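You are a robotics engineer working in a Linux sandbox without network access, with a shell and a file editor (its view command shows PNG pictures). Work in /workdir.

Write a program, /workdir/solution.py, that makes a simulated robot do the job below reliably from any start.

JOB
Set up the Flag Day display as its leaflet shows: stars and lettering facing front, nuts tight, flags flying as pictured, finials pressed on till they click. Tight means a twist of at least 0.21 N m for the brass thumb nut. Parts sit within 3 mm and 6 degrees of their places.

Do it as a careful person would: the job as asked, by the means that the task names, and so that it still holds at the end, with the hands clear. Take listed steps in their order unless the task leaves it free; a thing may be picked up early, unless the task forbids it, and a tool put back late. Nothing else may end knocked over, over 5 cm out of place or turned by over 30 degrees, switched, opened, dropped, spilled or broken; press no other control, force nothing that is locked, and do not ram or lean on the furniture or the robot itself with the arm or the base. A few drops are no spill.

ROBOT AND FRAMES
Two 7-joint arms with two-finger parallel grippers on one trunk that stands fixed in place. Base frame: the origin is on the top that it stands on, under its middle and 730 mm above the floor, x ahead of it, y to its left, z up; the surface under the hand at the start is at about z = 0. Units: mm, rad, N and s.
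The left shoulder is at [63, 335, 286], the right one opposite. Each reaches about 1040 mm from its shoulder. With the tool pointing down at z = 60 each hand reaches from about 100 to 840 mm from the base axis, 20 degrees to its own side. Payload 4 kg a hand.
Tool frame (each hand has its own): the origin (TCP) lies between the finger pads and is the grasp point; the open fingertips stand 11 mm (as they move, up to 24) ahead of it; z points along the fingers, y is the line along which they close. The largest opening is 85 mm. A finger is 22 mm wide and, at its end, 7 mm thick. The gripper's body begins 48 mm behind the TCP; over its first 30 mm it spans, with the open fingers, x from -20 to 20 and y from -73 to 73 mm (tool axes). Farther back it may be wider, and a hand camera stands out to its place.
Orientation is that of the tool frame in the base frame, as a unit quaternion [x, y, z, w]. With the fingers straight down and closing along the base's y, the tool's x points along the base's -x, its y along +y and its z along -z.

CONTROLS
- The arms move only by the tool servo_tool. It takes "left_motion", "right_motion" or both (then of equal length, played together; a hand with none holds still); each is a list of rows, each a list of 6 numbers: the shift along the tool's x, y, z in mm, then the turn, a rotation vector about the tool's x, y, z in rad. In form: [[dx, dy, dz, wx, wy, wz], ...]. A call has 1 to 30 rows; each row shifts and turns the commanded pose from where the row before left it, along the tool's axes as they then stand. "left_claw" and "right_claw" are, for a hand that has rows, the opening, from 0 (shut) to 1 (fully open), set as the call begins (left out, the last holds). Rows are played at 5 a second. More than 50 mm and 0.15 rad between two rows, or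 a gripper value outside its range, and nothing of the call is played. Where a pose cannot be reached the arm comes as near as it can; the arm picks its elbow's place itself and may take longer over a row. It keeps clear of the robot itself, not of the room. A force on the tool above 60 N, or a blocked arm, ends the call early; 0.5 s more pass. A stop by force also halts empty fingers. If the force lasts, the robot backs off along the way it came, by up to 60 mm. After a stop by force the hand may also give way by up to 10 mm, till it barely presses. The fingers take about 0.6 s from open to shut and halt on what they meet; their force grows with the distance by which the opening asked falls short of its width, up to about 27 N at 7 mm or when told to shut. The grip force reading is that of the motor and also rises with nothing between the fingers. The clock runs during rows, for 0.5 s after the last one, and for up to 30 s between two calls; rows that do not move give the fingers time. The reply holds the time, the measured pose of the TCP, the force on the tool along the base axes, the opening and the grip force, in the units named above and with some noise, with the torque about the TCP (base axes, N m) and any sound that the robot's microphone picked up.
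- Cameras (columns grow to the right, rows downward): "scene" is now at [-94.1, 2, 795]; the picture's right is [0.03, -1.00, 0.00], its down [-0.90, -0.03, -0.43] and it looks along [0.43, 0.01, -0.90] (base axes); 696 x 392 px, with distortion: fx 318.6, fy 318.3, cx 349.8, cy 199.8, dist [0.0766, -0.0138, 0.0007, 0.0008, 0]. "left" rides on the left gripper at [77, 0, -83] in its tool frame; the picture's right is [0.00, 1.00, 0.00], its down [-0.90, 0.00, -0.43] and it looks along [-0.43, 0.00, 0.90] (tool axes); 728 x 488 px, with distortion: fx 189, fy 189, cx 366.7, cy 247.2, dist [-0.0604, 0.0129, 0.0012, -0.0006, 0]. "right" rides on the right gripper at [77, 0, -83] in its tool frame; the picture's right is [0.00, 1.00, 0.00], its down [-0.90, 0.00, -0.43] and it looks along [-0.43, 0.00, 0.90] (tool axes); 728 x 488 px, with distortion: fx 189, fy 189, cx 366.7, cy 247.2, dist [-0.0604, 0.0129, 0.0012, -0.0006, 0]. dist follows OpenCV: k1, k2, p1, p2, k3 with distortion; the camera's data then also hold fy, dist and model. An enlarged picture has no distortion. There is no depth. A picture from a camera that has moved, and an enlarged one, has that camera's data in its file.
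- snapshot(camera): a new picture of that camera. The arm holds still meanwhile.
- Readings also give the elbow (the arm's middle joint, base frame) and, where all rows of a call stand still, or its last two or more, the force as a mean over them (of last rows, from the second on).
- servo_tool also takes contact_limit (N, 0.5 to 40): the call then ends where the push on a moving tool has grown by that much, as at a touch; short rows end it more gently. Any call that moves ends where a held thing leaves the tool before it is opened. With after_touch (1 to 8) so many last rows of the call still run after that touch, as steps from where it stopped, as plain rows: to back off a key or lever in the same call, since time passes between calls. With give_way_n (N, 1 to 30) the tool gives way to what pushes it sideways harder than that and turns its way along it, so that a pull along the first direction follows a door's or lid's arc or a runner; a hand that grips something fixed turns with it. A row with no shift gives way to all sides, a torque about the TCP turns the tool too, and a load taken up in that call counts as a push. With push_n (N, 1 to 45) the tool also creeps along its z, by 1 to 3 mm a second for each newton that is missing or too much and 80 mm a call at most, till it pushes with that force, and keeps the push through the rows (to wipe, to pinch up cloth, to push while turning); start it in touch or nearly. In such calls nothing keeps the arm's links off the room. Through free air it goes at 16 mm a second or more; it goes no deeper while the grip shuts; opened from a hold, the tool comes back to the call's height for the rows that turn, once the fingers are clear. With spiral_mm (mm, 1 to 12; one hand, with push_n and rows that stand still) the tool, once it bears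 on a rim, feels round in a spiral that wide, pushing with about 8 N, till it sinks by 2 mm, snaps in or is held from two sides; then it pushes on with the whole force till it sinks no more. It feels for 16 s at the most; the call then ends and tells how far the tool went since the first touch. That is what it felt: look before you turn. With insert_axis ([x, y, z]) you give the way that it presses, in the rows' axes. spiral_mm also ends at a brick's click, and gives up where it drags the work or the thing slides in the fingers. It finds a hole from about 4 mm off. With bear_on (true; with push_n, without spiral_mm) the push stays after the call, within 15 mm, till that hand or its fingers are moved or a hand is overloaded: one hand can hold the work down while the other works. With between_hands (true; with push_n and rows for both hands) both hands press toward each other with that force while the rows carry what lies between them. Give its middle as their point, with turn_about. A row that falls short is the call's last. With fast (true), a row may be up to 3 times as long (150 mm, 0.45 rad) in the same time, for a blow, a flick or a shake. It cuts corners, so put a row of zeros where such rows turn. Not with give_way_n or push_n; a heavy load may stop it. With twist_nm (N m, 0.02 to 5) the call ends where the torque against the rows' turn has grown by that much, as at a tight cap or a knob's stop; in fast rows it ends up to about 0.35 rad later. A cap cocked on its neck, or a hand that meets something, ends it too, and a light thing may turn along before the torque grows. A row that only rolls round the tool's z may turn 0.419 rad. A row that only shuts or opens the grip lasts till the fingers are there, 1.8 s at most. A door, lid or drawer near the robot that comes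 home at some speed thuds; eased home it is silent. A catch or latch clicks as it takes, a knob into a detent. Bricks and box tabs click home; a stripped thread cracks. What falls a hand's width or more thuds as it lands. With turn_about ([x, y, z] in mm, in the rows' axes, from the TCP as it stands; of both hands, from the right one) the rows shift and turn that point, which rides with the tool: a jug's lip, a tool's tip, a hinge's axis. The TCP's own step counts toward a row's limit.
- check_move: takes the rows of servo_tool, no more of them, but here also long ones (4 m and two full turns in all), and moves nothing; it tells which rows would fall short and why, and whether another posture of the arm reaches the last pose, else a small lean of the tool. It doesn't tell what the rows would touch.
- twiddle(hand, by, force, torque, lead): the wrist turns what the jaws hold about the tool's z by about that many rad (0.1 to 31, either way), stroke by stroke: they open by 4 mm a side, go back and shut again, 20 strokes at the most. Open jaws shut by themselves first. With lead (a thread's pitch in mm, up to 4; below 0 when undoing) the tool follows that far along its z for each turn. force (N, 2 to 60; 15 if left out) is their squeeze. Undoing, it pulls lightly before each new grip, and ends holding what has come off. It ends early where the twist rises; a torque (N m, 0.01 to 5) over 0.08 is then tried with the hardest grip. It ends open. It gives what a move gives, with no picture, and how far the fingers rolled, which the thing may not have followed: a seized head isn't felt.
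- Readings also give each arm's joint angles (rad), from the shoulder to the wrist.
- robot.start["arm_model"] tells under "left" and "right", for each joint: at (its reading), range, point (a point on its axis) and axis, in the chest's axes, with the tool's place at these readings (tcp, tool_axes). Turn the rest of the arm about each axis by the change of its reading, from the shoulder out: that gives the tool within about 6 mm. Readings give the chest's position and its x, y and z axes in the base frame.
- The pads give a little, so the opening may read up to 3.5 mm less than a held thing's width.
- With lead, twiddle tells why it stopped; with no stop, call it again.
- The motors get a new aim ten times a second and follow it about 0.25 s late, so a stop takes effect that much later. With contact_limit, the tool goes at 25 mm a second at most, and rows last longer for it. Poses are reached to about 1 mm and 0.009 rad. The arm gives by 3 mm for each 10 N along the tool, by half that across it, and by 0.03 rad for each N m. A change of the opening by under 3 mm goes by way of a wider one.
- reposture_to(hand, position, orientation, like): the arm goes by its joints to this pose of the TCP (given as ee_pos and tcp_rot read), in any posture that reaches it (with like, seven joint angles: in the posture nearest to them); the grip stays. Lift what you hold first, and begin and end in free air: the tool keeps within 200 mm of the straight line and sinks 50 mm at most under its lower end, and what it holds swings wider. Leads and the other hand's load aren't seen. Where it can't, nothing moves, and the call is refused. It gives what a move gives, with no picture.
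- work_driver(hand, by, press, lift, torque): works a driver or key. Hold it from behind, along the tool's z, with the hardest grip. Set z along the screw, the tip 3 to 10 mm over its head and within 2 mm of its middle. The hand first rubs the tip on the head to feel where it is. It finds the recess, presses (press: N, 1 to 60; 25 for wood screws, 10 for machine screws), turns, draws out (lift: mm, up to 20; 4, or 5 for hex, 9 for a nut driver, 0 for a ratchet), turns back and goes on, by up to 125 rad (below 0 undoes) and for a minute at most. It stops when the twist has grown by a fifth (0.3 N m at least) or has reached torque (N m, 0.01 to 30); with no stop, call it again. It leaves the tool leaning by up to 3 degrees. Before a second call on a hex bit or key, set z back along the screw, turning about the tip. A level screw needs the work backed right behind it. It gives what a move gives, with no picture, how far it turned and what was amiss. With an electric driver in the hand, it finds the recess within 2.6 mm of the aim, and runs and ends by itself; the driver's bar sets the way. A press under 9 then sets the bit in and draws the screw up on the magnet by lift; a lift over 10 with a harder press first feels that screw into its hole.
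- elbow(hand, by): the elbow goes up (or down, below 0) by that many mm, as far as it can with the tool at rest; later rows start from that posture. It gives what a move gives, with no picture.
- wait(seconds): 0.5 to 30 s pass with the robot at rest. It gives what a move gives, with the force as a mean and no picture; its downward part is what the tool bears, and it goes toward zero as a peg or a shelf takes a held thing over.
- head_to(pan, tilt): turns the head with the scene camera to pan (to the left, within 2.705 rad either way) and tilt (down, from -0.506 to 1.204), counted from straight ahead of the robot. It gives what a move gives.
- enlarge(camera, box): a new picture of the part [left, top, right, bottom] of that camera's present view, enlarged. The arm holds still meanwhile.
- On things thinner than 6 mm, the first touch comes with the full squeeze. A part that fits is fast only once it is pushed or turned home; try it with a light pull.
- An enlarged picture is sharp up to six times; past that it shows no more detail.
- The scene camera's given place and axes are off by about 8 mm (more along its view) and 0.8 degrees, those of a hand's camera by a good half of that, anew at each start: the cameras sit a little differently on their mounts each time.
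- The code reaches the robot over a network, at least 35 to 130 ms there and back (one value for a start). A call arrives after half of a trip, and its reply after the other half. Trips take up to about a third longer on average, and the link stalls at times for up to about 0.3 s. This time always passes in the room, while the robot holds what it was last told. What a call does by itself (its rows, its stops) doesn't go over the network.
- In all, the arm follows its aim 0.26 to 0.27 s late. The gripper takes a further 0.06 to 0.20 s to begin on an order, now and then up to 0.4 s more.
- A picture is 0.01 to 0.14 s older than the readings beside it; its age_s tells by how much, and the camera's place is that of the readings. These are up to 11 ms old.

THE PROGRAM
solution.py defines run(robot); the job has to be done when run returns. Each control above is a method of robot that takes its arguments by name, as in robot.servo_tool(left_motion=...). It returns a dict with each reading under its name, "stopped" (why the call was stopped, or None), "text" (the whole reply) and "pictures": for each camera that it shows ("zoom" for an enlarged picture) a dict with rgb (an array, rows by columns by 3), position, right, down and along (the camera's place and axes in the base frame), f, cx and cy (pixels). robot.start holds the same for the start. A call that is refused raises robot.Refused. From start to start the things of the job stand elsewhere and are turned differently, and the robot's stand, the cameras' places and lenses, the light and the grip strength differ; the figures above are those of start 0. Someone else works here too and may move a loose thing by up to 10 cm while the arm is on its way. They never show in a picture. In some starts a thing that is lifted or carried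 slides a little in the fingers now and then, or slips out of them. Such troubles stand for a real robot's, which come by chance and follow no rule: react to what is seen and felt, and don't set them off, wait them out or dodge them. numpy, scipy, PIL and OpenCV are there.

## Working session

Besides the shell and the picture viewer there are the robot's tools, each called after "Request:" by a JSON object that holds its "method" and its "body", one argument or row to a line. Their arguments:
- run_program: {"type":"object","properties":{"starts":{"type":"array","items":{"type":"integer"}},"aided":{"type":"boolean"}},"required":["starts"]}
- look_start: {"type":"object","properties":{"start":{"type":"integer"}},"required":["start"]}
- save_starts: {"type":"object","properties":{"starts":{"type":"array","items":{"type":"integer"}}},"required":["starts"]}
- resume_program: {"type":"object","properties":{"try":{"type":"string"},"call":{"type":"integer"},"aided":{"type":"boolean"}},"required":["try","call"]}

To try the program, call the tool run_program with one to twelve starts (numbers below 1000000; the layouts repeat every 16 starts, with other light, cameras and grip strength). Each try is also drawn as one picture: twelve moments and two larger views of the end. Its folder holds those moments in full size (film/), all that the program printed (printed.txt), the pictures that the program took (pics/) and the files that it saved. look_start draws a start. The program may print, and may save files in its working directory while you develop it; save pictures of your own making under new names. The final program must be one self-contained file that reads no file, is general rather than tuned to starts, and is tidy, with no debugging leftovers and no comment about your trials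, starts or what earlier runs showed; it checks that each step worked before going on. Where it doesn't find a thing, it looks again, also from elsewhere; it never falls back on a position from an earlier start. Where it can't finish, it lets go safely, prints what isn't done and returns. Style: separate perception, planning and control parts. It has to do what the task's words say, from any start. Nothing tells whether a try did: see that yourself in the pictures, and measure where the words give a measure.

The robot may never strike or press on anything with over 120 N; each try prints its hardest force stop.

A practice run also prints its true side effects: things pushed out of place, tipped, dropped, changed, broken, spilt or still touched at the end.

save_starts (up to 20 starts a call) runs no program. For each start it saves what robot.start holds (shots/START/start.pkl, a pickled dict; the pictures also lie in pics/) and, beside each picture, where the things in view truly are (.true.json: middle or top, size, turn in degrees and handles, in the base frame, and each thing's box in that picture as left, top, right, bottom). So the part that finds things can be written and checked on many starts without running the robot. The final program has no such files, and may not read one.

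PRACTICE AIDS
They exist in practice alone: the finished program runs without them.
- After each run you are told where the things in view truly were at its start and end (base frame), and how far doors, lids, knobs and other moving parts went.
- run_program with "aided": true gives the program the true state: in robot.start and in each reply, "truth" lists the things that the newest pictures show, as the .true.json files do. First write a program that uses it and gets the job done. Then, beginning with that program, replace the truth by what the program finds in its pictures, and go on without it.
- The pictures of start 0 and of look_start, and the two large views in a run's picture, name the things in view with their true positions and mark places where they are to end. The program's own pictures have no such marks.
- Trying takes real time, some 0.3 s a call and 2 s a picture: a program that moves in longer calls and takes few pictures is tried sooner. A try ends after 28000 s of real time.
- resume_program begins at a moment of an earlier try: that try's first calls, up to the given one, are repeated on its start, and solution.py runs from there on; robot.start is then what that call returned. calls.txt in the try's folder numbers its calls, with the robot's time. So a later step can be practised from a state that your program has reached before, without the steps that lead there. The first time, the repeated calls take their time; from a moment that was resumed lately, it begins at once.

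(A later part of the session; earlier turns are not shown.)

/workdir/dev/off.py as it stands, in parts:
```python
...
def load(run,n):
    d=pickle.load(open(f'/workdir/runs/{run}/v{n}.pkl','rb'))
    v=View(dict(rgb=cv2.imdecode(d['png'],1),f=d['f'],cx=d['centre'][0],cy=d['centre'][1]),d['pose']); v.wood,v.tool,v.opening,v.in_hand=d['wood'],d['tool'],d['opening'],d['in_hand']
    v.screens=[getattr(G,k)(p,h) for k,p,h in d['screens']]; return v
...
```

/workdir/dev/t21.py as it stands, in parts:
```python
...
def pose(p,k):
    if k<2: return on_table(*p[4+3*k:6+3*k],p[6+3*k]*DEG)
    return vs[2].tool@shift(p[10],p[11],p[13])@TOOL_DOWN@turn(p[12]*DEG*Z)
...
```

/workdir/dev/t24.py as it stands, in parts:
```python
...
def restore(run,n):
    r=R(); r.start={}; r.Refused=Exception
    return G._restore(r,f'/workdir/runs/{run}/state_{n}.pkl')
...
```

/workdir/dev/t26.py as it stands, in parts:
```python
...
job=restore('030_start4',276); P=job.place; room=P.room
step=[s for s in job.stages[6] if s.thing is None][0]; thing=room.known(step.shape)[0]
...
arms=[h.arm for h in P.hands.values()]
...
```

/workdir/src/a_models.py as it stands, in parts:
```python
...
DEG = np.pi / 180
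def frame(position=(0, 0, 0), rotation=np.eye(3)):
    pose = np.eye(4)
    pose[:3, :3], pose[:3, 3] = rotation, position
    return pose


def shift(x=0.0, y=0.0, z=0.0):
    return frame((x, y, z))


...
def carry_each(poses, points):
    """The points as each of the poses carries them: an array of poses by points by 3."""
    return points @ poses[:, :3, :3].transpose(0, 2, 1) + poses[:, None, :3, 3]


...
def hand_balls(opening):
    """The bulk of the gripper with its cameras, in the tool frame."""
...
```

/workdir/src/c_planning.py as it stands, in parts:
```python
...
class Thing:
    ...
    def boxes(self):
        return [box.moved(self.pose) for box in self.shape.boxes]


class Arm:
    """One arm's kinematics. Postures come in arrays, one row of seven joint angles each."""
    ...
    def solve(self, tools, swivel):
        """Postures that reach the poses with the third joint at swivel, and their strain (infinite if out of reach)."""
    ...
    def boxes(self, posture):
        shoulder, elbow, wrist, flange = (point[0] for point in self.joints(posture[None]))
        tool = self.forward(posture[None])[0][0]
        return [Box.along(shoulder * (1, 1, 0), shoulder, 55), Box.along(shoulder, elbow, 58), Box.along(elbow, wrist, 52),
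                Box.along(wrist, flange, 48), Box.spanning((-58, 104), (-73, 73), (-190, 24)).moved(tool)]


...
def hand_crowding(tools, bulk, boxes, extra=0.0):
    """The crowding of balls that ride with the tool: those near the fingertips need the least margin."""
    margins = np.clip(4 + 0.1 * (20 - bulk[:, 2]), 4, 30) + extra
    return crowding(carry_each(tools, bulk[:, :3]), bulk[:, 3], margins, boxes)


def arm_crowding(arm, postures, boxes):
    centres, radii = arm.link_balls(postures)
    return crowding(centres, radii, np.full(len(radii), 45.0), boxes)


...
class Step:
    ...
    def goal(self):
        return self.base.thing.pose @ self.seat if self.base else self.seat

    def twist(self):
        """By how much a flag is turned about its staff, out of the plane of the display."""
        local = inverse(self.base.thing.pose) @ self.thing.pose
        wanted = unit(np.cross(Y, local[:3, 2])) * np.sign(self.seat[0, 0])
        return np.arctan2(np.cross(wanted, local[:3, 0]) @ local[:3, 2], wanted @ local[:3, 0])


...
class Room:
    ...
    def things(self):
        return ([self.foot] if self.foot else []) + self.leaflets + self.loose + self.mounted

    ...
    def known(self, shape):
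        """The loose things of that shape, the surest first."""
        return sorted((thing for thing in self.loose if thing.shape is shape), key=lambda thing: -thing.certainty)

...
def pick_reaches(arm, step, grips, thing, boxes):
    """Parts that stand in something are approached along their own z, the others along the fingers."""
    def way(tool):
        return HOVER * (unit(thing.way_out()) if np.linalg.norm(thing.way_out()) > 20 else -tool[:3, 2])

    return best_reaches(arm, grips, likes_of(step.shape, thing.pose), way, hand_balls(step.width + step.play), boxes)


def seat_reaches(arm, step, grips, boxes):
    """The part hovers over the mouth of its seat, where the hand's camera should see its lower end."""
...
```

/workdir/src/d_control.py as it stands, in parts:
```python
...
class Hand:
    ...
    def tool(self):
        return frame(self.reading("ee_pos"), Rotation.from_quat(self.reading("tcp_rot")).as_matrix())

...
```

```bash
cd /workdir/dev && grep -h "plan .* red flag" ../runs/030_start*/log.txt | grep -v finial | cut -c1-120; cat >> t26.py <<'E'
print([ (s.name, round(s.twist()/DEG,1)) for st in job.stages[4:7] for s in st if s.thing])
arm=arms[1]; pk=arms[0].boxes(arms[0].parked)
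names={id(t):t.shape.name for t in room.things()}
for g in step.grips:
    T=step.goal()@g.tool; way=(step.entry+20)*step.goal()[:3,2]; st=np.array([frame(k*way)@T for k in (0,.3,1)])
    q,strain=arm.solve(st,0.0); B=hand_balls(8)
    gaps=[(float((b.gaps(carry_each(st,B[:,:3]))-B[:,3]).min()),t.shape.name,k) for t in room.things() for k,b in enumerate(t.boxes())]
    sw=[np.isfinite(arm.solve(st,s)[1].max()) for s in Arm.SWIVELS]
    if any(sw): print(g.tool[:3,3].round(),g.tool[:3,2].round(2),g.tool[:3,1].round(),'z',T[:3,2].round(2),'strain %.2f'%strain.max(),min(gaps))
E
python3 t26.py | sed -n '/^\[(/,$p'
```

```text
* plan right red flag right 1.01 <-0.00 2.30 162.85 | 180.00 15.00 90.00>
* plan left red flag right 0.75 <-9.12 0.00 148.58 | 180.00 22.00 180.00>
* plan left red flag right 0.69 <-0.00 12.18 162.59 | 180.00 30.00 90.00>
* plan right red flag right 0.68 <-0.00 2.30 162.85 | 180.00 15.00 90.00>
* plan left red flag right 0.94 <-0.00 12.18 162.59 | 180.00 30.00 90.00>
[('white flag', np.float64(-4.1)), ('right blue flag', np.float64(0.4)), ('left blue flag', np.float64(-3.1)), ('left red flag', np.float64(-0.0))]
[-17.   0. 144.] [ 0.69  0.   -0.72] [0. 1. 0.] z [ 0.  0. -1.] strain 0.01 (-4.173527492233859, 'blue flag', 1)
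[-13.   0. 146.] [ 0.54  0.   -0.84] [0. 1. 0.] z [-0.03 -0.19 -0.98] strain 0.07 (-4.15747229364149, 'blue flag', 1)
[ -9.   0. 149.] [ 0.37  0.   -0.93] [0. 1. 0.] z [-0.06 -0.37 -0.93] strain 0.11 (-4.128117586496501, 'blue flag', 1)
[ -9.   0. 149.] [ 0.37 -0.   -0.93] [-0. -1.  0.] z [-0.06 -0.37 -0.93] strain 0.01 (-4.128117586496501, 'blue flag', 1)
[-13.   0. 146.] [ 0.54 -0.   -0.84] [-0. -1.  0.] z [-0.03 -0.19 -0.98] strain 0.00 (-4.15747229364149, 'blue flag', 1)
[-17.   0. 144.] [ 0.69 -0.   -0.72] [-0. -1.  0.] z [ 0. -0. -1.] strain 0.00 (-4.173527492233859, 'blue flag', 1)
[-17.   0. 151.] [ 0.69  0.   -0.72] [0. 1. 0.] z [ 0.  0. -1.] strain 0.02 (-4.215528916806761, 'blue flag', 1)
[-13.   0. 153.] [ 0.54  0.   -0.84] [0. 1. 0.] z [-0.03 -0.19 -0.98] strain 0.07 (-4.091715089139825, 'blue flag', 1)
[ -9.   0. 156.] [ 0.37  0.   -0.93] [0. 1. 0.] z [-0.06 -0.37 -0.93] strain 0.12 (-4.074980731114692, 'blue flag', 1)
[ -9.   0. 156.] [ 0.37 -0.   -0.93] [-0. -1.  0.] z [-0.06 -0.37 -0.93] strain 0.02 (-4.074980731114692, 'blue flag', 1)
[-13.   0. 153.] [ 0.54 -0.   -0.84] [-0. -1.  0.] z [-0.03 -0.19 -0.98] strain 0.00 (-4.091715089139825, 'blue flag', 1)
[-17.   0. 151.] [ 0.69 -0.   -0.72] [-0. -1.  0.] z [ 0. -0. -1.] strain 0.00 (-4.215528916806761, 'blue flag', 1)
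[-17.   0. 157.] [ 0.69  0.   -0.72] [0. 1. 0.] z [ 0.  0. -1.] strain 0.02 (-4.135110818722865, 'blue flag', 1)
[-13.   0. 159.] [ 0.54  0.   -0.84] [0. 1. 0.] z [-0.03 -0.19 -0.98] strain 0.07 (-4.127716310202345, 'blue flag', 1)
[ -9.   0. 162.] [ 0.37  0.   -0.93] [0. 1. 0.] z [-0.06 -0.37 -0.93] strain 0.14 (-4.110981952177156, 'blue flag', 1)
[ -9.   0. 162.] [ 0.37 -0.   -0.93] [-0. -1.  0.] z [-0.06 -0.37 -0.93] strain 0.04 (-4.110981952177156, 'blue flag', 1)
[-13.   0. 159.] [ 0.54 -0.   -0.84] [-0. -1.  0.] z [-0.03 -0.19 -0.98] strain 0.00 (-4.127716310202345, 'blue flag', 1)
[-17.   0. 157.] [ 0.69 -0.   -0.72] [-0. -1.  0.] z [ 0. -0. -1.] strain 0.00 (-4.135110818722865, 'blue flag', 1)
[  0.   8. 163.] [-0.   -0.5  -0.87] [-1.  0.  0.] z [ 0.4  -0.67 -0.62] strain 0.29 (-4.918187622767846, 'blue flag', 1)
[  0.  13. 161.] [-0.   -0.71 -0.71] [-1.  0.  0.] z [ 0.62 -0.6  -0.51] strain 0.03 (-5.7533949735150145, 'blue flag', 1)
[ -0.  13. 161.] [ 0.   -0.71 -0.71] [1. 0. 0.] z [ 0.62 -0.6  -0.51] strain 0.03 (-5.753394973514958, 'blue flag', 1)
[ -0.   8. 163.] [ 0.   -0.5  -0.87] [1. 0. 0.] z [ 0.4  -0.67 -0.62] strain 0.29 (-4.918187622767846, 'blue flag', 1)
[  0.  12. 163.] [-0.   -0.5  -0.87] [-1.  0.  0.] z [ 0.4  -0.67 -0.62] strain 0.30 (-5.293023353961701, 'blue flag', 1)
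[  0.  17. 161.] [-0.   -0.71 -0.71] [-1.  0.  0.] z [ 0.62 -0.6  -0.51] strain 0.03 (-5.344251965634271, 'blue flag', 1)
[ -0.  17. 161.] [ 0.   -0.71 -0.71] [1. 0. 0.] z [ 0.62 -0.6  -0.51] strain 0.03 (-5.344251965634214, 'blue flag', 1)
[ -0.  12. 163.] [ 0.   -0.5  -0.87] [1. 0. 0.] z [ 0.4  -0.67 -0.62] strain 0.30 (-5.293023353961644, 'blue flag', 1)
[  0.  16. 163.] [-0.   -0.5  -0.87] [-1.  0.  0.] z [ 0.4  -0.67 -0.62] strain 0.30 (-6.344913029446559, 'blue flag', 1)
[  0.  21. 161.] [-0.   -0.71 -0.71] [-1.  0.  0.] z [ 0.62 -0.6  -0.51] strain 0.04 (-4.866959011095162, 'blue flag', 1)
[ -0.  21. 161.] [ 0.   -0.71 -0.71] [1. 0. 0.] z [ 0.62 -0.6  -0.51] strain 0.04 (-4.866959011095162, 'blue flag', 1)
[ -0.  16. 163.] [ 0.   -0.5  -0.87] [1. 0. 0.] z [ 0.4  -0.67 -0.62] strain 0.30 (-6.344913029446559, 'blue flag', 1)
```

```bash
cd /workdir/dev && cat > t27.py <<'E'
from t24 import *
job=restore('030_start4',276); P=job.place; room=P.room
step=[s for s in job.stages[6] if s.thing is None][0]; thing=room.known(step.shape)[0]
tools=[g.tool for g in step.grips]
L,Rr=[h.arm for h in P.hands.values()]
print([ (b.pose[:3,3].round(), b.half.round()) for b in Rr.boxes(Rr.parked)], room.right_limit)
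seats=seat_reaches(L,step,tools,room.boxes()+Rr.boxes(Rr.parked))
for name,bx in (('parked',Rr.boxes(Rr.parked)),('column only',[])):
    picks=pick_reaches(L,step,tools,thing,room.boxes(without=thing)+bx)
    print(name,[ (round(s.cost,2),round(p.cost,2)) for s,p in zip(seats,picks) if np.isfinite(s.cost)])
for g,s in zip(step.grips,seats):
    if np.isfinite(s.cost):
        T=thing.pose@g.tool; st=np.array([shift(z=k*55)@T for k in (0,.3,1)])
        print(T[:3,2].round(2),'hand %.2f'%hand_crowding(st,hand_balls(22),room.boxes(without=thing)).max(),[ '%.2f/%.2f'%(L.solve(st,w)[1].max(),arm_crowding(L,L.solve(st,w)[0],room.boxes()).max()) for w in Arm.SWIVELS], L.solve(st,0.0)[0][0].round(2))
E
python3 t27.py
```

```text
[(array([  60., -336.,  143.]), array([ 55.,  55., 198.])), (array([   8., -336.,  490.]), array([ 58.,  58., 268.])), (array([ 105., -332.,  743.]), array([ 52.,  52., 209.])), (array([ 254., -329.,  725.]), array([ 48.,  48., 115.])), (array([ 277., -329.,  566.]), array([ 81.,  73., 107.]))] -514.2833333333333
parked [(np.float64(0.32), np.float64(inf)), (np.float64(0.01), np.float64(inf)), (np.float64(0.02), np.float64(inf)), (np.float64(0.05), np.float64(inf)), (np.float64(0.09), np.float64(inf)), (np.float64(0.68), np.float64(inf)), (np.float64(0.09), np.float64(inf)), (np.float64(0.46), np.float64(inf)), (np.float64(0.26), np.float64(inf)), (np.float64(0.02), np.float64(inf)), (np.float64(0.23), np.float64(inf)), (np.float64(0.72), np.float64(inf)), (np.float64(0.77), np.float64(inf)), (np.float64(0.88), np.float64(inf)), (np.float64(0.09), np.float64(inf)), (np.float64(0.4), np.float64(inf)), (np.float64(0.56), np.float64(inf)), (np.float64(0.69), np.float64(inf))]
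column only [(np.float64(0.32), np.float64(inf)), (np.float64(0.01), np.float64(inf)), (np.float64(0.02), np.float64(inf)), (np.float64(0.05), np.float64(0.05)), (np.float64(0.09), np.float64(0.04)), (np.float64(0.68), np.float64(0.07)), (np.float64(0.09), np.float64(inf)), (np.float64(0.46), np.float64(inf)), (np.float64(0.26), np.float64(inf)), (np.float64(0.02), np.float64(inf)), (np.float64(0.23), np.float64(inf)), (np.float64(0.72), np.float64(0.05)), (np.float64(0.77), np.float64(0.04)), (np.float64(0.88), np.float64(0.05)), (np.float64(0.09), np.float64(inf)), (np.float64(0.4), np.float64(inf)), (np.float64(0.56), np.float64(inf)), (np.float64(0.69), np.float64(inf))]
[ 0.7   0.07 -0.71] hand inf ['0.00/inf', '0.09/inf', '0.09/inf', '0.57/inf', '0.18/inf'] [1.64 0.98 0.   1.01 0.79 1.38 1.2 ]
[ 0.5   0.06 -0.87] hand inf ['0.00/inf', '0.09/inf', '0.09/inf', '0.33/inf', '0.18/inf'] [1.53 0.92 0.   0.97 0.54 1.33 1.41]
[ 0.26  0.05 -0.97] hand inf ['0.00/0.02', '0.09/0.02', '0.09/0.02', '0.23/0.02', '0.18/0.40'] [1.4  0.91 0.   0.9  0.27 1.35 1.62]
[-0.    0.03 -1.  ] hand 0.00 ['0.00/0.00', '0.09/0.00', '0.09/0.00', '0.22/0.00', '0.23/0.00'] [1.27 0.95 0.   0.78 0.01 1.44 1.81]
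[-0.    0.03 -1.  ] hand 0.00 ['0.00/0.00', '0.09/0.00', '0.09/0.00', '0.22/0.00', '0.23/0.00'] [ 1.27  0.95  0.    0.78  0.01  1.44 -1.33]
[ 0.26  0.05 -0.97] hand 0.00 ['0.00/0.02', '0.09/0.02', '0.09/0.02', '0.23/0.02', '0.18/0.40'] [ 1.4   0.91  0.    0.9   0.27  1.35 -1.52]
[ 0.5   0.06 -0.87] hand 0.32 ['0.00/inf', '0.09/inf', '0.09/inf', '0.33/inf', '0.18/inf'] [ 1.53  0.92  0.    0.97  0.54  1.33 -1.74]
[ 0.7   0.07 -0.71] hand inf ['0.00/inf', '0.09/inf', '0.09/inf', '0.57/inf', '0.18/inf'] [ 1.64  0.98  0.    1.01  0.79  1.38 -1.94]
[ 0.7   0.07 -0.71] hand inf ['0.00/inf', '0.09/inf', '0.09/inf', '0.56/inf', '0.18/inf'] [1.63 0.98 0.   1.02 0.79 1.38 1.21]
[ 0.5   0.06 -0.87] hand inf ['0.00/inf', '0.09/inf', '0.09/inf', '0.32/inf', '0.18/inf'] [1.52 0.92 0.   0.97 0.54 1.33 1.41]
[ 0.26  0.05 -0.97] hand inf ['0.00/0.00', '0.09/0.00', '0.09/0.00', '0.23/0.00', '0.18/0.32'] [1.4  0.91 0.   0.9  0.27 1.35 1.63]
[-0.    0.03 -1.  ] hand 0.00 ['0.00/0.00', '0.09/0.00', '0.09/0.00', '0.22/0.00', '0.23/0.00'] [1.26 0.95 0.   0.78 0.01 1.45 1.81]
[-0.    0.03 -1.  ] hand 0.00 ['0.00/0.00', '0.09/0.00', '0.09/0.00', '0.22/0.00', '0.23/0.00'] [ 1.26  0.95  0.    0.78  0.01  1.45 -1.33]
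[ 0.26  0.05 -0.97] hand 0.00 ['0.00/0.00', '0.09/0.00', '0.09/0.00', '0.23/0.00', '0.18/0.32'] [ 1.4   0.91  0.    0.9   0.27  1.35 -1.51]
[ 0.5   0.06 -0.87] hand 0.14 ['0.00/inf', '0.09/inf', '0.09/inf', '0.32/inf', '0.18/inf'] [ 1.52  0.92  0.    0.97  0.54  1.33 -1.73]
[ 0.7   0.07 -0.71] hand inf ['0.00/inf', '0.09/inf', '0.09/inf', '0.56/inf', '0.18/inf'] [ 1.63  0.98  0.    1.02  0.79  1.38 -1.93]
[ 0.7   0.07 -0.71] hand inf ['0.00/inf', '0.09/inf', '0.09/inf', '0.55/inf', '0.18/inf'] [1.63 0.98 0.   1.02 0.79 1.37 1.21]
[ 0.7   0.07 -0.71] hand inf ['0.00/inf', '0.09/inf', '0.09/inf', '0.55/inf', '0.18/inf'] [ 1.63  0.98  0.    1.02  0.79  1.37 -1.93]
```

```bash
cd /workdir/dev && cat t9.py | head -30; grep -h "seen plaque" ../runs/030_start*/log.txt | awk '{print $4,$5,$8,$9,$10,$12,$14}' | sort -k6 | tr '\n' ';'; python3 - <<'E'
import pickle
s=pickle.load(open('/workdir/shots/0/start.pkl','rb')); print(s['arm_model']['right']['range'])
E
```

```text
from off import *
import json
NAMES={'cast iron foot':FOOT,'red plinth':PLINTH,'starred arch':ARCH,'brass thumb nut':NUT,'flag day plaque':PLAQUE,'gilt finial':FINIAL,'red-staffed tin flag':FLAGS['red'],'blue-staffed tin flag':FLAGS['blue'],'white-staffed tin flag':FLAGS['white']}
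def truth(k):
    out=[]
    for f in glob.glob(f'/workdir/shots/{k}/pics/*.true.json'):
        for t in json.load(open(f))['things']:
            if t['name'] in NAMES:
                sh=NAMES[t['name']]; T=on_table(*t['centre'][:2],t['yaw']*DEG)@sh.rests[0]@shift(-37*('flag' in sh.name))
                if not any(o.shape is sh and distance(o.pose,T)<3 for o in out): out.append(Thing(sh,T))
    return out
if __name__=='__main__':
  for k in range(16):
    s=pickle.load(open(f'/workdir/shots/{k}/start.pkl','rb')); th=truth(k)
    foot=[t for t in th if t.shape is FOOT]
    print(k,len(th),[show(t.pose) for t in foot],'L',np.round(s['left_ee_pos']),'R',np.round(s['right_ee_pos']),np.round(s['right_elbow']), s['left_joint angles'][6],s['right_joint angles'][6], s['head pan, tilt'])
    print('    flags',[(round(t.pose[0,3]),round(t.pose[1,3]),round(heading(t.pose)/DEG)) for t in th if 'flag' in t.shape.name])
<482.23 -396.95 0.00 0.00 96.00> 0.53/0.25 31;<482.13 -399.79 0.00 0.00 96.11> 0.53/0.46 30;<523.18 -337.51 0.00 0.00 128.80> 0.54/0.19 37;<347.25 67.47 0.00 0.00 2.91> 0.56/0.14 44;<537.56 -323.58 0.00 0.00 146.76> 0.58/0.32 53;<296.69 -120.97 0.00 0.00 80.63> 0.61/0.29 36;<300.56 318.16 0.00 0.00 89.58> 0.62/0.56 50;<543.19 -328.27 0.00 0.00 146.24> 0.63/0.42 55;<296.21 -123.61 0.00 0.00 80.63> 0.64/0.29 37;<508.86 -504.03 0.00 0.00 0.33> 0.65/0.00 20;<136.49 94.46 0.00 0.00 87.88> 0.65/0.00 26;<131.82 -151.61 0.00 0.00 89.75> 0.68/0.43 19;<294.98 -92.16 0.00 0.00 92.54> 0.74/0.00 54;<551.80 63.11 0.00 0.00 91.49> 0.78/0.40 31;<430.24 -353.81 0.00 0.00 83.25> 0.78/0.53 28;<562.56 -45.95 0.00 0.00 91.70> 0.79/0.00 45;<476.02 -24.12 0.00 0.00 84.52> 0.96/0.95 24;<476.00 -24.29 0.00 0.00 85.26> 0.97/0.95 29;<476.99 -24.08 0.00 0.00 84.60> 0.97/1.00 39;<515.49 -45.17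 0.00 0.00 85.63> 0.98/0.83 40;<476.77 -24.14 0.00 0.00 84.62> 0.98/0.83 42;<481.28 -22.55 0.00 0.00 108.79> 0.98/0.95 40;<481.88 -24.07 0.00 0.00 108.91> 0.98/0.96 49;<482.65 -24.28 0.00 0.00 108.79> 0.98/1.00 41;<481.51 -24.18 0.00 0.00 109.00> 0.98/1.00 57;<517.26 -325.45 0.00 0.00 122.48> 1.00/1.00 16;<529.63 -306.90 0.00 0.00 122.39> 1.00/1.00 21;<481.70 -23.90 0.00 0.00 108.92> 1.00/1.00 41;<470.22 -27.03 0.00 0.00 82.08> 1.00/1.00 44;<513.90 -45.32 0.00 0.00 85.50> 1.00/1.00 49;<481.77 -23.74 0.00 0.00 108.87> 1.00/1.00 51;<515.26 -45.30 0.00 0.00 85.53> 1.00/1.00 51;<476.79 -23.83 0.00 0.00 84.48> 1.00/1.00 53;<470.29 -26.85 0.00 0.00 81.90> 1.00/1.00 55;<476.45 -24.00 0.00 0.00 84.59> 1.00/1.00 60;<482.05 -24.16 0.00 0.00 108.93> 1.00/1.00 60;<515.32 -45.28 0.00 0.00 85.64> 1.00/1.00 62;<476.84 -24.28 0.00 0.00 84.69> 1.00/1.00 66;<476.60 -23.47 0.00 0.00 84.71> 1.00/1.00 67;[[-3.05433, 3.05433], [-2.19911, 2.19911], [-3.05433, 3.05433], [0.03491, 2.53073], [-3.05433, 3.05433], [-2.04204, 2.04204], [-3.05433, 3.05433]]
```

```bash
cd /workdir; wc -l src/*.py dev/tail.py; cat dev/build.sh; cat src/a_models.py
```

```text
   330 src/a_models.py
   486 src/b_perception.py
   493 src/c_planning.py
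   206 src/d_control.py
   606 src/e_job.py
    96 dev/tail.py
  2217 total
#!/bin/bash
# build.sh [state.pkl [experiment.py]]
cd /workdir; cat src/[a-e]_*.py dev/tail.py > solution.py
[ -n "$1" ] && echo "RESUME = '/workdir/runs/$1'" >> solution.py
[ -n "$2" ] && cat dev/$2 >> solution.py
python3 -m py_compile solution.py && echo built
"""Sets up the Flag Day display in the order of its leaflet.

Parts of this file: geometry, models of the kit, perception, planning, control, the job.
Lengths are in mm and angles in rad; a pose is a 4 x 4 matrix, in the base frame unless said otherwise.
"""
from contextlib import suppress
from dataclasses import dataclass, field, replace
from itertools import product

import cv2
import numpy as np
from scipy.optimize import linear_sum_assignment
from scipy.spatial.transform import Rotation

# ======================================================================================
# Geometry
# ======================================================================================

X, Y, Z = np.eye(3)
DEG = np.pi / 180


def frame(position=(0, 0, 0), rotation=np.eye(3)):
    pose = np.eye(4)
    pose[:3, :3], pose[:3, 3] = rotation, position
    return pose


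def shift(x=0.0, y=0.0, z=0.0):
    return frame((x, y, z))


def turn(vector):
    return frame(rotation=cv2.Rodrigues(np.asarray(vector, float))[0])


def nudge(twist):
    """The pose for three shifts and a rotation vector."""
    return shift(*twist[:3]) @ turn(twist[3:6])


def inverse(pose):
    return frame(-pose[:3, :3].T @ pose[:3, 3], pose[:3, :3].T)


def carry(pose, points):
    return np.asarray(points, float) @ pose[:3, :3].T + pose[:3, 3]


def carry_each(poses, points):
    """The points as each of the poses carries them: an array of poses by points by 3."""
    return points @ poses[:, :3, :3].transpose(0, 2, 1) + poses[:, None, :3, 3]


def rotation_vector(pose):
    return Rotation.from_matrix(pose[:3, :3]).as_rotvec()


def angle_between(a, b):
    return np.linalg.norm(rotation_vector(inverse(a) @ b))


def distance(a, b):
    return np.linalg.norm(a[:3, 3] - b[:3, 3])


def blend(a, b, share):
    """The pose at that share of the straight way from a to b."""
    rotation = (a @ turn(share * rotation_vector(inverse(a) @ b)))[:3, :3]
    return frame(a[:3, 3] + share * (b[:3, 3] - a[:3, 3]), rotation)


def from_axes(position, axes):
    left, _, right = np.linalg.svd(np.transpose(axes))
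    return frame(position, left @ right)


def on_table(x, y, yaw=0.0):
    return shift(x, y) @ turn(yaw * Z)


def heading(pose):
    return np.arctan2(pose[1, 0], pose[0, 0])


def upright(pose):
    return pose[2, 2] > 0.65


def unit(vector):
    return vector / (np.linalg.norm(vector, axis=-1, keepdims=True) + 1e-12)


@dataclass(eq=False)
class Box:
    pose: np.ndarray
    half: np.ndarray

    @staticmethod
    def spanning(xs, ys, zs):
        ends = np.array([xs, ys, zs], float)
        return Box(frame(ends.mean(axis=1)), np.abs(ends[:, 1] - ends[:, 0]) / 2)

    @staticmethod
    def along(start, end, radius):
        """The box around a link."""
        axis = unit(end - start)
        side = unit(np.cross(axis, (0.01, 1.0, 0.0)))
        pose = from_axes((start + end) / 2, (side, np.cross(axis, side), axis))
        return Box(pose, radius + Z * np.linalg.norm(end - start) / 2)

    def moved(self, pose):
        return type(self)(pose @ self.pose, self.half)

    def corners(self):
        return carry(self.pose, np.array(list(product((-1, 1), repeat=3))) * self.half)

    def gaps(self, points):
        """How far the points lie outside the box; below zero inside it."""
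        return signed_length(np.abs(carry(inverse(self.pose), points)) - self.half)

    def crossing(self, eye, points):
        """At which shares of the way from the eye to each point the ray enters and leaves the box."""
        back = inverse(self.pose)
        start = carry(back, eye)
        ray = carry(back, points) - start + 1e-9
        a, b = (-self.half - start) / ray, (self.half - start) / ray
        return np.minimum(a, b).max(axis=1), np.minimum(np.maximum(a, b).min(axis=1), 0.995)

    def hides(self, eye, points):
        enter, leave = self.crossing(eye, points)
        return (0 < enter) & (enter < leave)


class Drum(Box):
    """The cylinder about y that fits into the box."""

    def gaps(self, points):
        local = carry(inverse(self.pose), points)
        beyond = np.stack([np.hypot(local[..., 0], local[..., 2]), np.abs(local[..., 1])], axis=-1) - self.half[:2]
        return signed_length(beyond)

    def hides(self, eye, points):
        shares = np.linspace(*self.crossing(eye, points), 12, axis=1)
        inside = self.gaps(eye + shares[..., None] * (points - eye)[:, None]) < 0
        return super().hides(eye, points) & inside.any(axis=1)


def signed_length(beyond):
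    return np.linalg.norm(np.maximum(beyond, 0), axis=-1) + np.minimum(beyond.max(axis=-1), 0)


def ring(radius, z=0.0, count=36):
    angle = np.linspace(0, 2 * np.pi, count, endpoint=False)
    return np.c_[radius * np.cos(angle), radius * np.sin(angle), np.full(count, z)]


def lathe(*profile, count=36):
    """The points of a convex body of revolution, from (z, radius) pairs."""
    return np.vstack([ring(radius, z, count) for z, radius in profile])


def block(xs, ys, zs):
    return Box.spanning(xs, ys, zs).corners()


def balls(radius, xs, ys, zs):
    return np.array([(*centre, radius) for centre in product(xs, ys, zs)], float)


# ======================================================================================
# Models of the kit, the room and the hand
# A part's origin is the middle of its underside; x runs to the display's right, y to its back.
# ======================================================================================

FOOT_TOP, PLINTH_HEIGHT, EAR_HEIGHT, DOME_RADIUS = 17.8, 12.0, 14.0, 64.0
STUD_X, STUD_Y, STUD_TOP, STUD_HOLE = 98.0, 12.0, 54.0, 3.65
SLOT_Y, SLOT_HALF, SLOT_DEPTH = -40.0, (50.6, 3.3), 12.0
PLAQUE_HALF, PLAQUE_HEIGHT, HOLDER_FLOOR, HOLDER_TOP = 50.0, 42.0, 5.0, 16.0
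NUT_HEIGHT, THREAD_LENGTH, THREAD_PITCH, TIGHT = 14.0, 7.3, 1.0, 0.21
FINIAL_HEIGHT, FINIAL_SOCKET = 34.0, 10.0
STAFF_RADIUS, SOCKET_RADIUS, SOCKET_DEPTH, RACK_FLOOR, RACK_TOP = 4.0, 4.2, 30.0, 10.0, 36.0
STAFF_LENGTH = {"white": 180.0, "blue": 165.0, "red": 150.0}
BANNER_LENGTH, BANNER_HEIGHT, BANNER_DROP = 74.0, 48.0, 16.0
SAG = 2 * DEG       # a flag leans this much towards its banner, in the rack and in its socket
RACK_PITCH, RACK_ORDER = 56.0, ("white", "blue", "blue", "red", "red")
LEAFLET_HALF, LEAFLET_SLANT, LEAFLET_LEAN = 210.0, 297.0, 25 * DEG

# The arch's sockets in the leaflet's order: staff colour, lean to the right, y. Banners fly to the side they lean to.
SOCKETS = [("white", 0.0, 15.0), ("blue", 22 * DEG, 0.0), ("blue", -22 * DEG, 0.0),
           ("red", 44 * DEG, -15.0), ("red", -44 * DEG, -15.0)]


def socket_mouth(lean, y):
    """A socket's mouth in the arch's frame, with z out of the socket and x the way its banner flies."""
    return shift(y=y) @ turn(lean * Y) @ shift(z=DOME_RADIUS) @ turn((np.pi if lean < 0 else 0.0) * Z)


def sagged(pose, pivot):
    """A flag's pose once it has leant over about that height of its staff."""
    return pose @ shift(z=pivot) @ turn(SAG * Y) @ shift(z=-pivot)


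def rack_slot(number):
    """Where a flag stands in the rack, whose origin is under the first flag and whose x is the way the banners fly."""
    return sagged(shift(0, -number * RACK_PITCH, RACK_FLOOR), 100)


@dataclass(eq=False)
class Shape:
    """What a kind of thing looks like and how much room it takes, in its own frame."""
    name: str
    colour: str
    pieces: list                                    # convex point sets that make up its outline
    boxes: list                                     # its bulk as an obstacle
    balls: np.ndarray = None                        # its bulk when carried
    holes: list = field(default_factory=list)       # rims of dark holes, anticlockwise seen from outside
    rests: list = field(default_factory=lambda: [np.eye(4)])   # the ways it can lie on the table
    period: float = 2 * np.pi                       # the turn about z after which its outline repeats


def foot_shape():
    dx, dy = SLOT_HALF
    slot = np.array([(x, SLOT_Y + y, FOOT_TOP) for x, y in ((-dx, -dy), (dx, -dy), (dx, dy), (-dx, dy))])
    studs = [Box.spanning((x - 3, x + 3), (STUD_Y - 3, STUD_Y + 3), (FOOT_TOP, STUD_TOP)) for x in (-STUD_X, STUD_X)]
    body = Box.spanning((-125, 125), (-55, 55), (0, FOOT_TOP))
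    return Shape("foot", "iron", [body.corners()], [body] + studs, holes=[slot], period=np.pi)


def stud_holes(z):
    return [ring(STUD_HOLE, z) + (x, 0, 0) for x in (-STUD_X, STUD_X)]


def plinth_shape():
    body = Box.spanning((-116, 116), (-29, 29), (0, PLINTH_HEIGHT))
    return Shape("plinth", "red", [body.corners()], [body], balls(7, np.linspace(-110, 110, 15), (-23, 0, 23), [7]),
                 stud_holes(PLINTH_HEIGHT), period=np.pi)


def arch_shape():
    angle = np.linspace(0, np.pi, 41)
    dome = np.array([(DOME_RADIUS * np.cos(a), y, DOME_RADIUS * np.sin(a)) for a in angle for y in (-27, 27)])
    ears = Box.spanning((-112, 112), (-18, 18), (0, EAR_HEIGHT))
    drum = Drum(np.eye(4), np.array([DOME_RADIUS, 27, DOME_RADIUS]))
    sockets = [carry(socket_mouth(lean, y), ring(SOCKET_RADIUS, -1.8)) for _, lean, y in SOCKETS]
    bulk = np.vstack([balls(8, np.linspace(-105, 105, 15), (-11, 11), [8]), balls(14, (-48, -16, 16, 48), (-14, 14), [15]),
                      balls(24, (-20, 20), [0], [38])])
    return Shape("arch", "blue", [dome, ears.corners()], [ears, drum], bulk, stud_holes(EAR_HEIGHT) + sockets,
                 period=np.pi)


def nut_shape():
    wheel = carry(turn(15 * DEG * Z), lathe((3.3, 14), (NUT_HEIGHT - 0.3, 14), (NUT_HEIGHT, 13.7), count=12))
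    return Shape("nut", "gold", [wheel], [Box.spanning((-12, 12), (-12, 12), (0, NUT_HEIGHT))],
                 balls(7, (-6, 6), (-6, 6), [7]), period=30 * DEG)


def plaque_shape(hidden=0.0):
    body = Box.spanning((-50, 50), (-3, 3), (hidden, PLAQUE_HEIGHT))
    return Shape("plaque", "white", [body.corners()], [body], balls(4, np.linspace(-46, 46, 9), [0], (4, 21, 38)),
                 rests=[shift(z=HOLDER_FLOOR)], period=np.pi)


def flag_shape(colour):
    top, r = STAFF_LENGTH[colour], STAFF_RADIUS
    staff = lathe((0, r - 1), (1, r), (top - 1, r), (top, r - 1))
    low, high = top - BANNER_DROP - BANNER_HEIGHT, top - BANNER_DROP
    boxes = [Box.spanning((-r, r), (-r, r), (0, top)), Box.spanning((r, r + BANNER_LENGTH), (-1, 1), (low, high))]
    bulk = np.vstack([balls(r, [0], [0], np.linspace(r, top - r, 16)),
                      balls(4, np.linspace(12, BANNER_LENGTH, 6), [0], np.linspace(low + 4, high - 4, 4))])
    return Shape(colour + " flag", colour, [staff], boxes, bulk, rests=[shift(z=RACK_FLOOR)])


def finial_shape():
    pieces = [lathe((0, 7.5), (13.5, 7.5), (15, 5.5)),
              lathe((16, 5.5), (18, 7.3), (20, 8.0), (23, 7.4), (27, 5.4), (31, 3.1), (FINIAL_HEIGHT, 1.0))]
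    return Shape("finial", "gold", pieces, [Box.spanning((-7, 7), (-7, 7), (0, FINIAL_HEIGHT))],
                 balls(7, [0], [0], (7, 17, 27)), period=0.0)


def leaflet_shape():
    sheet = Box.spanning((-LEAFLET_HALF, LEAFLET_HALF), (0, 3), (0, LEAFLET_SLANT)).moved(turn(-LEAFLET_LEAN * X))
    prop = Box.spanning((-LEAFLET_HALF, LEAFLET_HALF), (70, 190), (0, 150))
    return Shape("leaflet", "white", [sheet.corners()], [sheet, prop])


FOOT, PLINTH, ARCH, NUT, FINIAL, LEAFLET = (make() for make in (foot_shape, plinth_shape, arch_shape, nut_shape,
                                                                finial_shape, leaflet_shape))
PLAQUE, PLAQUE_IN_HOLDER = plaque_shape(), plaque_shape(HOLDER_TOP - HOLDER_FLOOR)
FLAGS = {colour: flag_shape(colour) for colour in STAFF_LENGTH}

KIT = {PLINTH: 1, ARCH: 1, NUT: 2, PLAQUE: 1, FINIAL: 5} | {shape: RACK_ORDER.count(colour) for colour, shape in FLAGS.items()}

RACK = Box.spanning((-27, 21), (-4 * RACK_PITCH - 33, 33), (0, RACK_TOP))
HOLDER = Box.spanning((-62, 62), (-18, 18), (0, HOLDER_TOP))

TOOL_DOWN = turn(np.pi * Y)
FULL_OPENING, WRIST_BACK, CAMERA_AT = 85.0, 309.0, (77.0, 0.0, -83.0)
TRUNK = [Box.spanning((-50, 50), (-50, 50), (0, 45)), Box.spanning((-110, 92), (-27, 27), (60, 112)),
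         Box.spanning((-18, 18), (-18, 18), (0, 720)).moved(shift(-8, 0, 110) @ turn(-16 * DEG * Y)),
         Box.spanning((-220, -50), (-70, 70), (740, 900))]


def fingertip(opening):
    """How far the fingertips stand ahead of the TCP."""
    return np.interp(opening, (0, 15, 29, 45, 59, 72, 85), (24.3, 24.4, 23.7, 21.8, 19.0, 15.5, 11.0))


def hand_balls(opening):
    """The bulk of the gripper with its cameras, in the tool frame."""
    tip, y = fingertip(opening), opening / 2

    def pair(radius, xs, side, zs):
        return balls(radius, xs, (-side, side), zs)

    return np.vstack([pair(3.5, (-7.5, 0, 7.5), y + 3.5, [tip - 3.5]), pair(6, (-5, 5), y + 6, (tip - 11, tip - 21, tip - 31)),
                      pair(9, (-4, 4), y + 19, [tip - 48]), pair(9, (-9, 9), y + 4, [tip - 50]),
                      pair(13, [0], 31 + 0.65 * y, [tip - 65]), pair(14, [0], 45 + y / 3, [-68]), pair(21, [0], 14, [-69]),
                      pair(17, [-42], 10, (-93, -114)), pair(25, [81], 8, [-101]), pair(27, [55], 26, [-160]),
                      balls(41, [0], [0], (-108, -140))])


def hand_boxes(opening):
    """What the hand hides from its own camera, in the tool frame."""
    tip, y = fingertip(opening), opening / 2
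    boxes = [Box.spanning((-21, 21), (-45, 45), (-85, -48))]
    for side in (-1, 1):
        boxes.append(Box.spanning((-12, 12), (side * (y + 0.3), side * (y + 13)), (tip - 40, tip + 0.7)))
        boxes.append(Box.spanning((-19, 19), (side * (y + 0.3), side * (y + 40)), (-80, tip - 33)))
    return boxes
```

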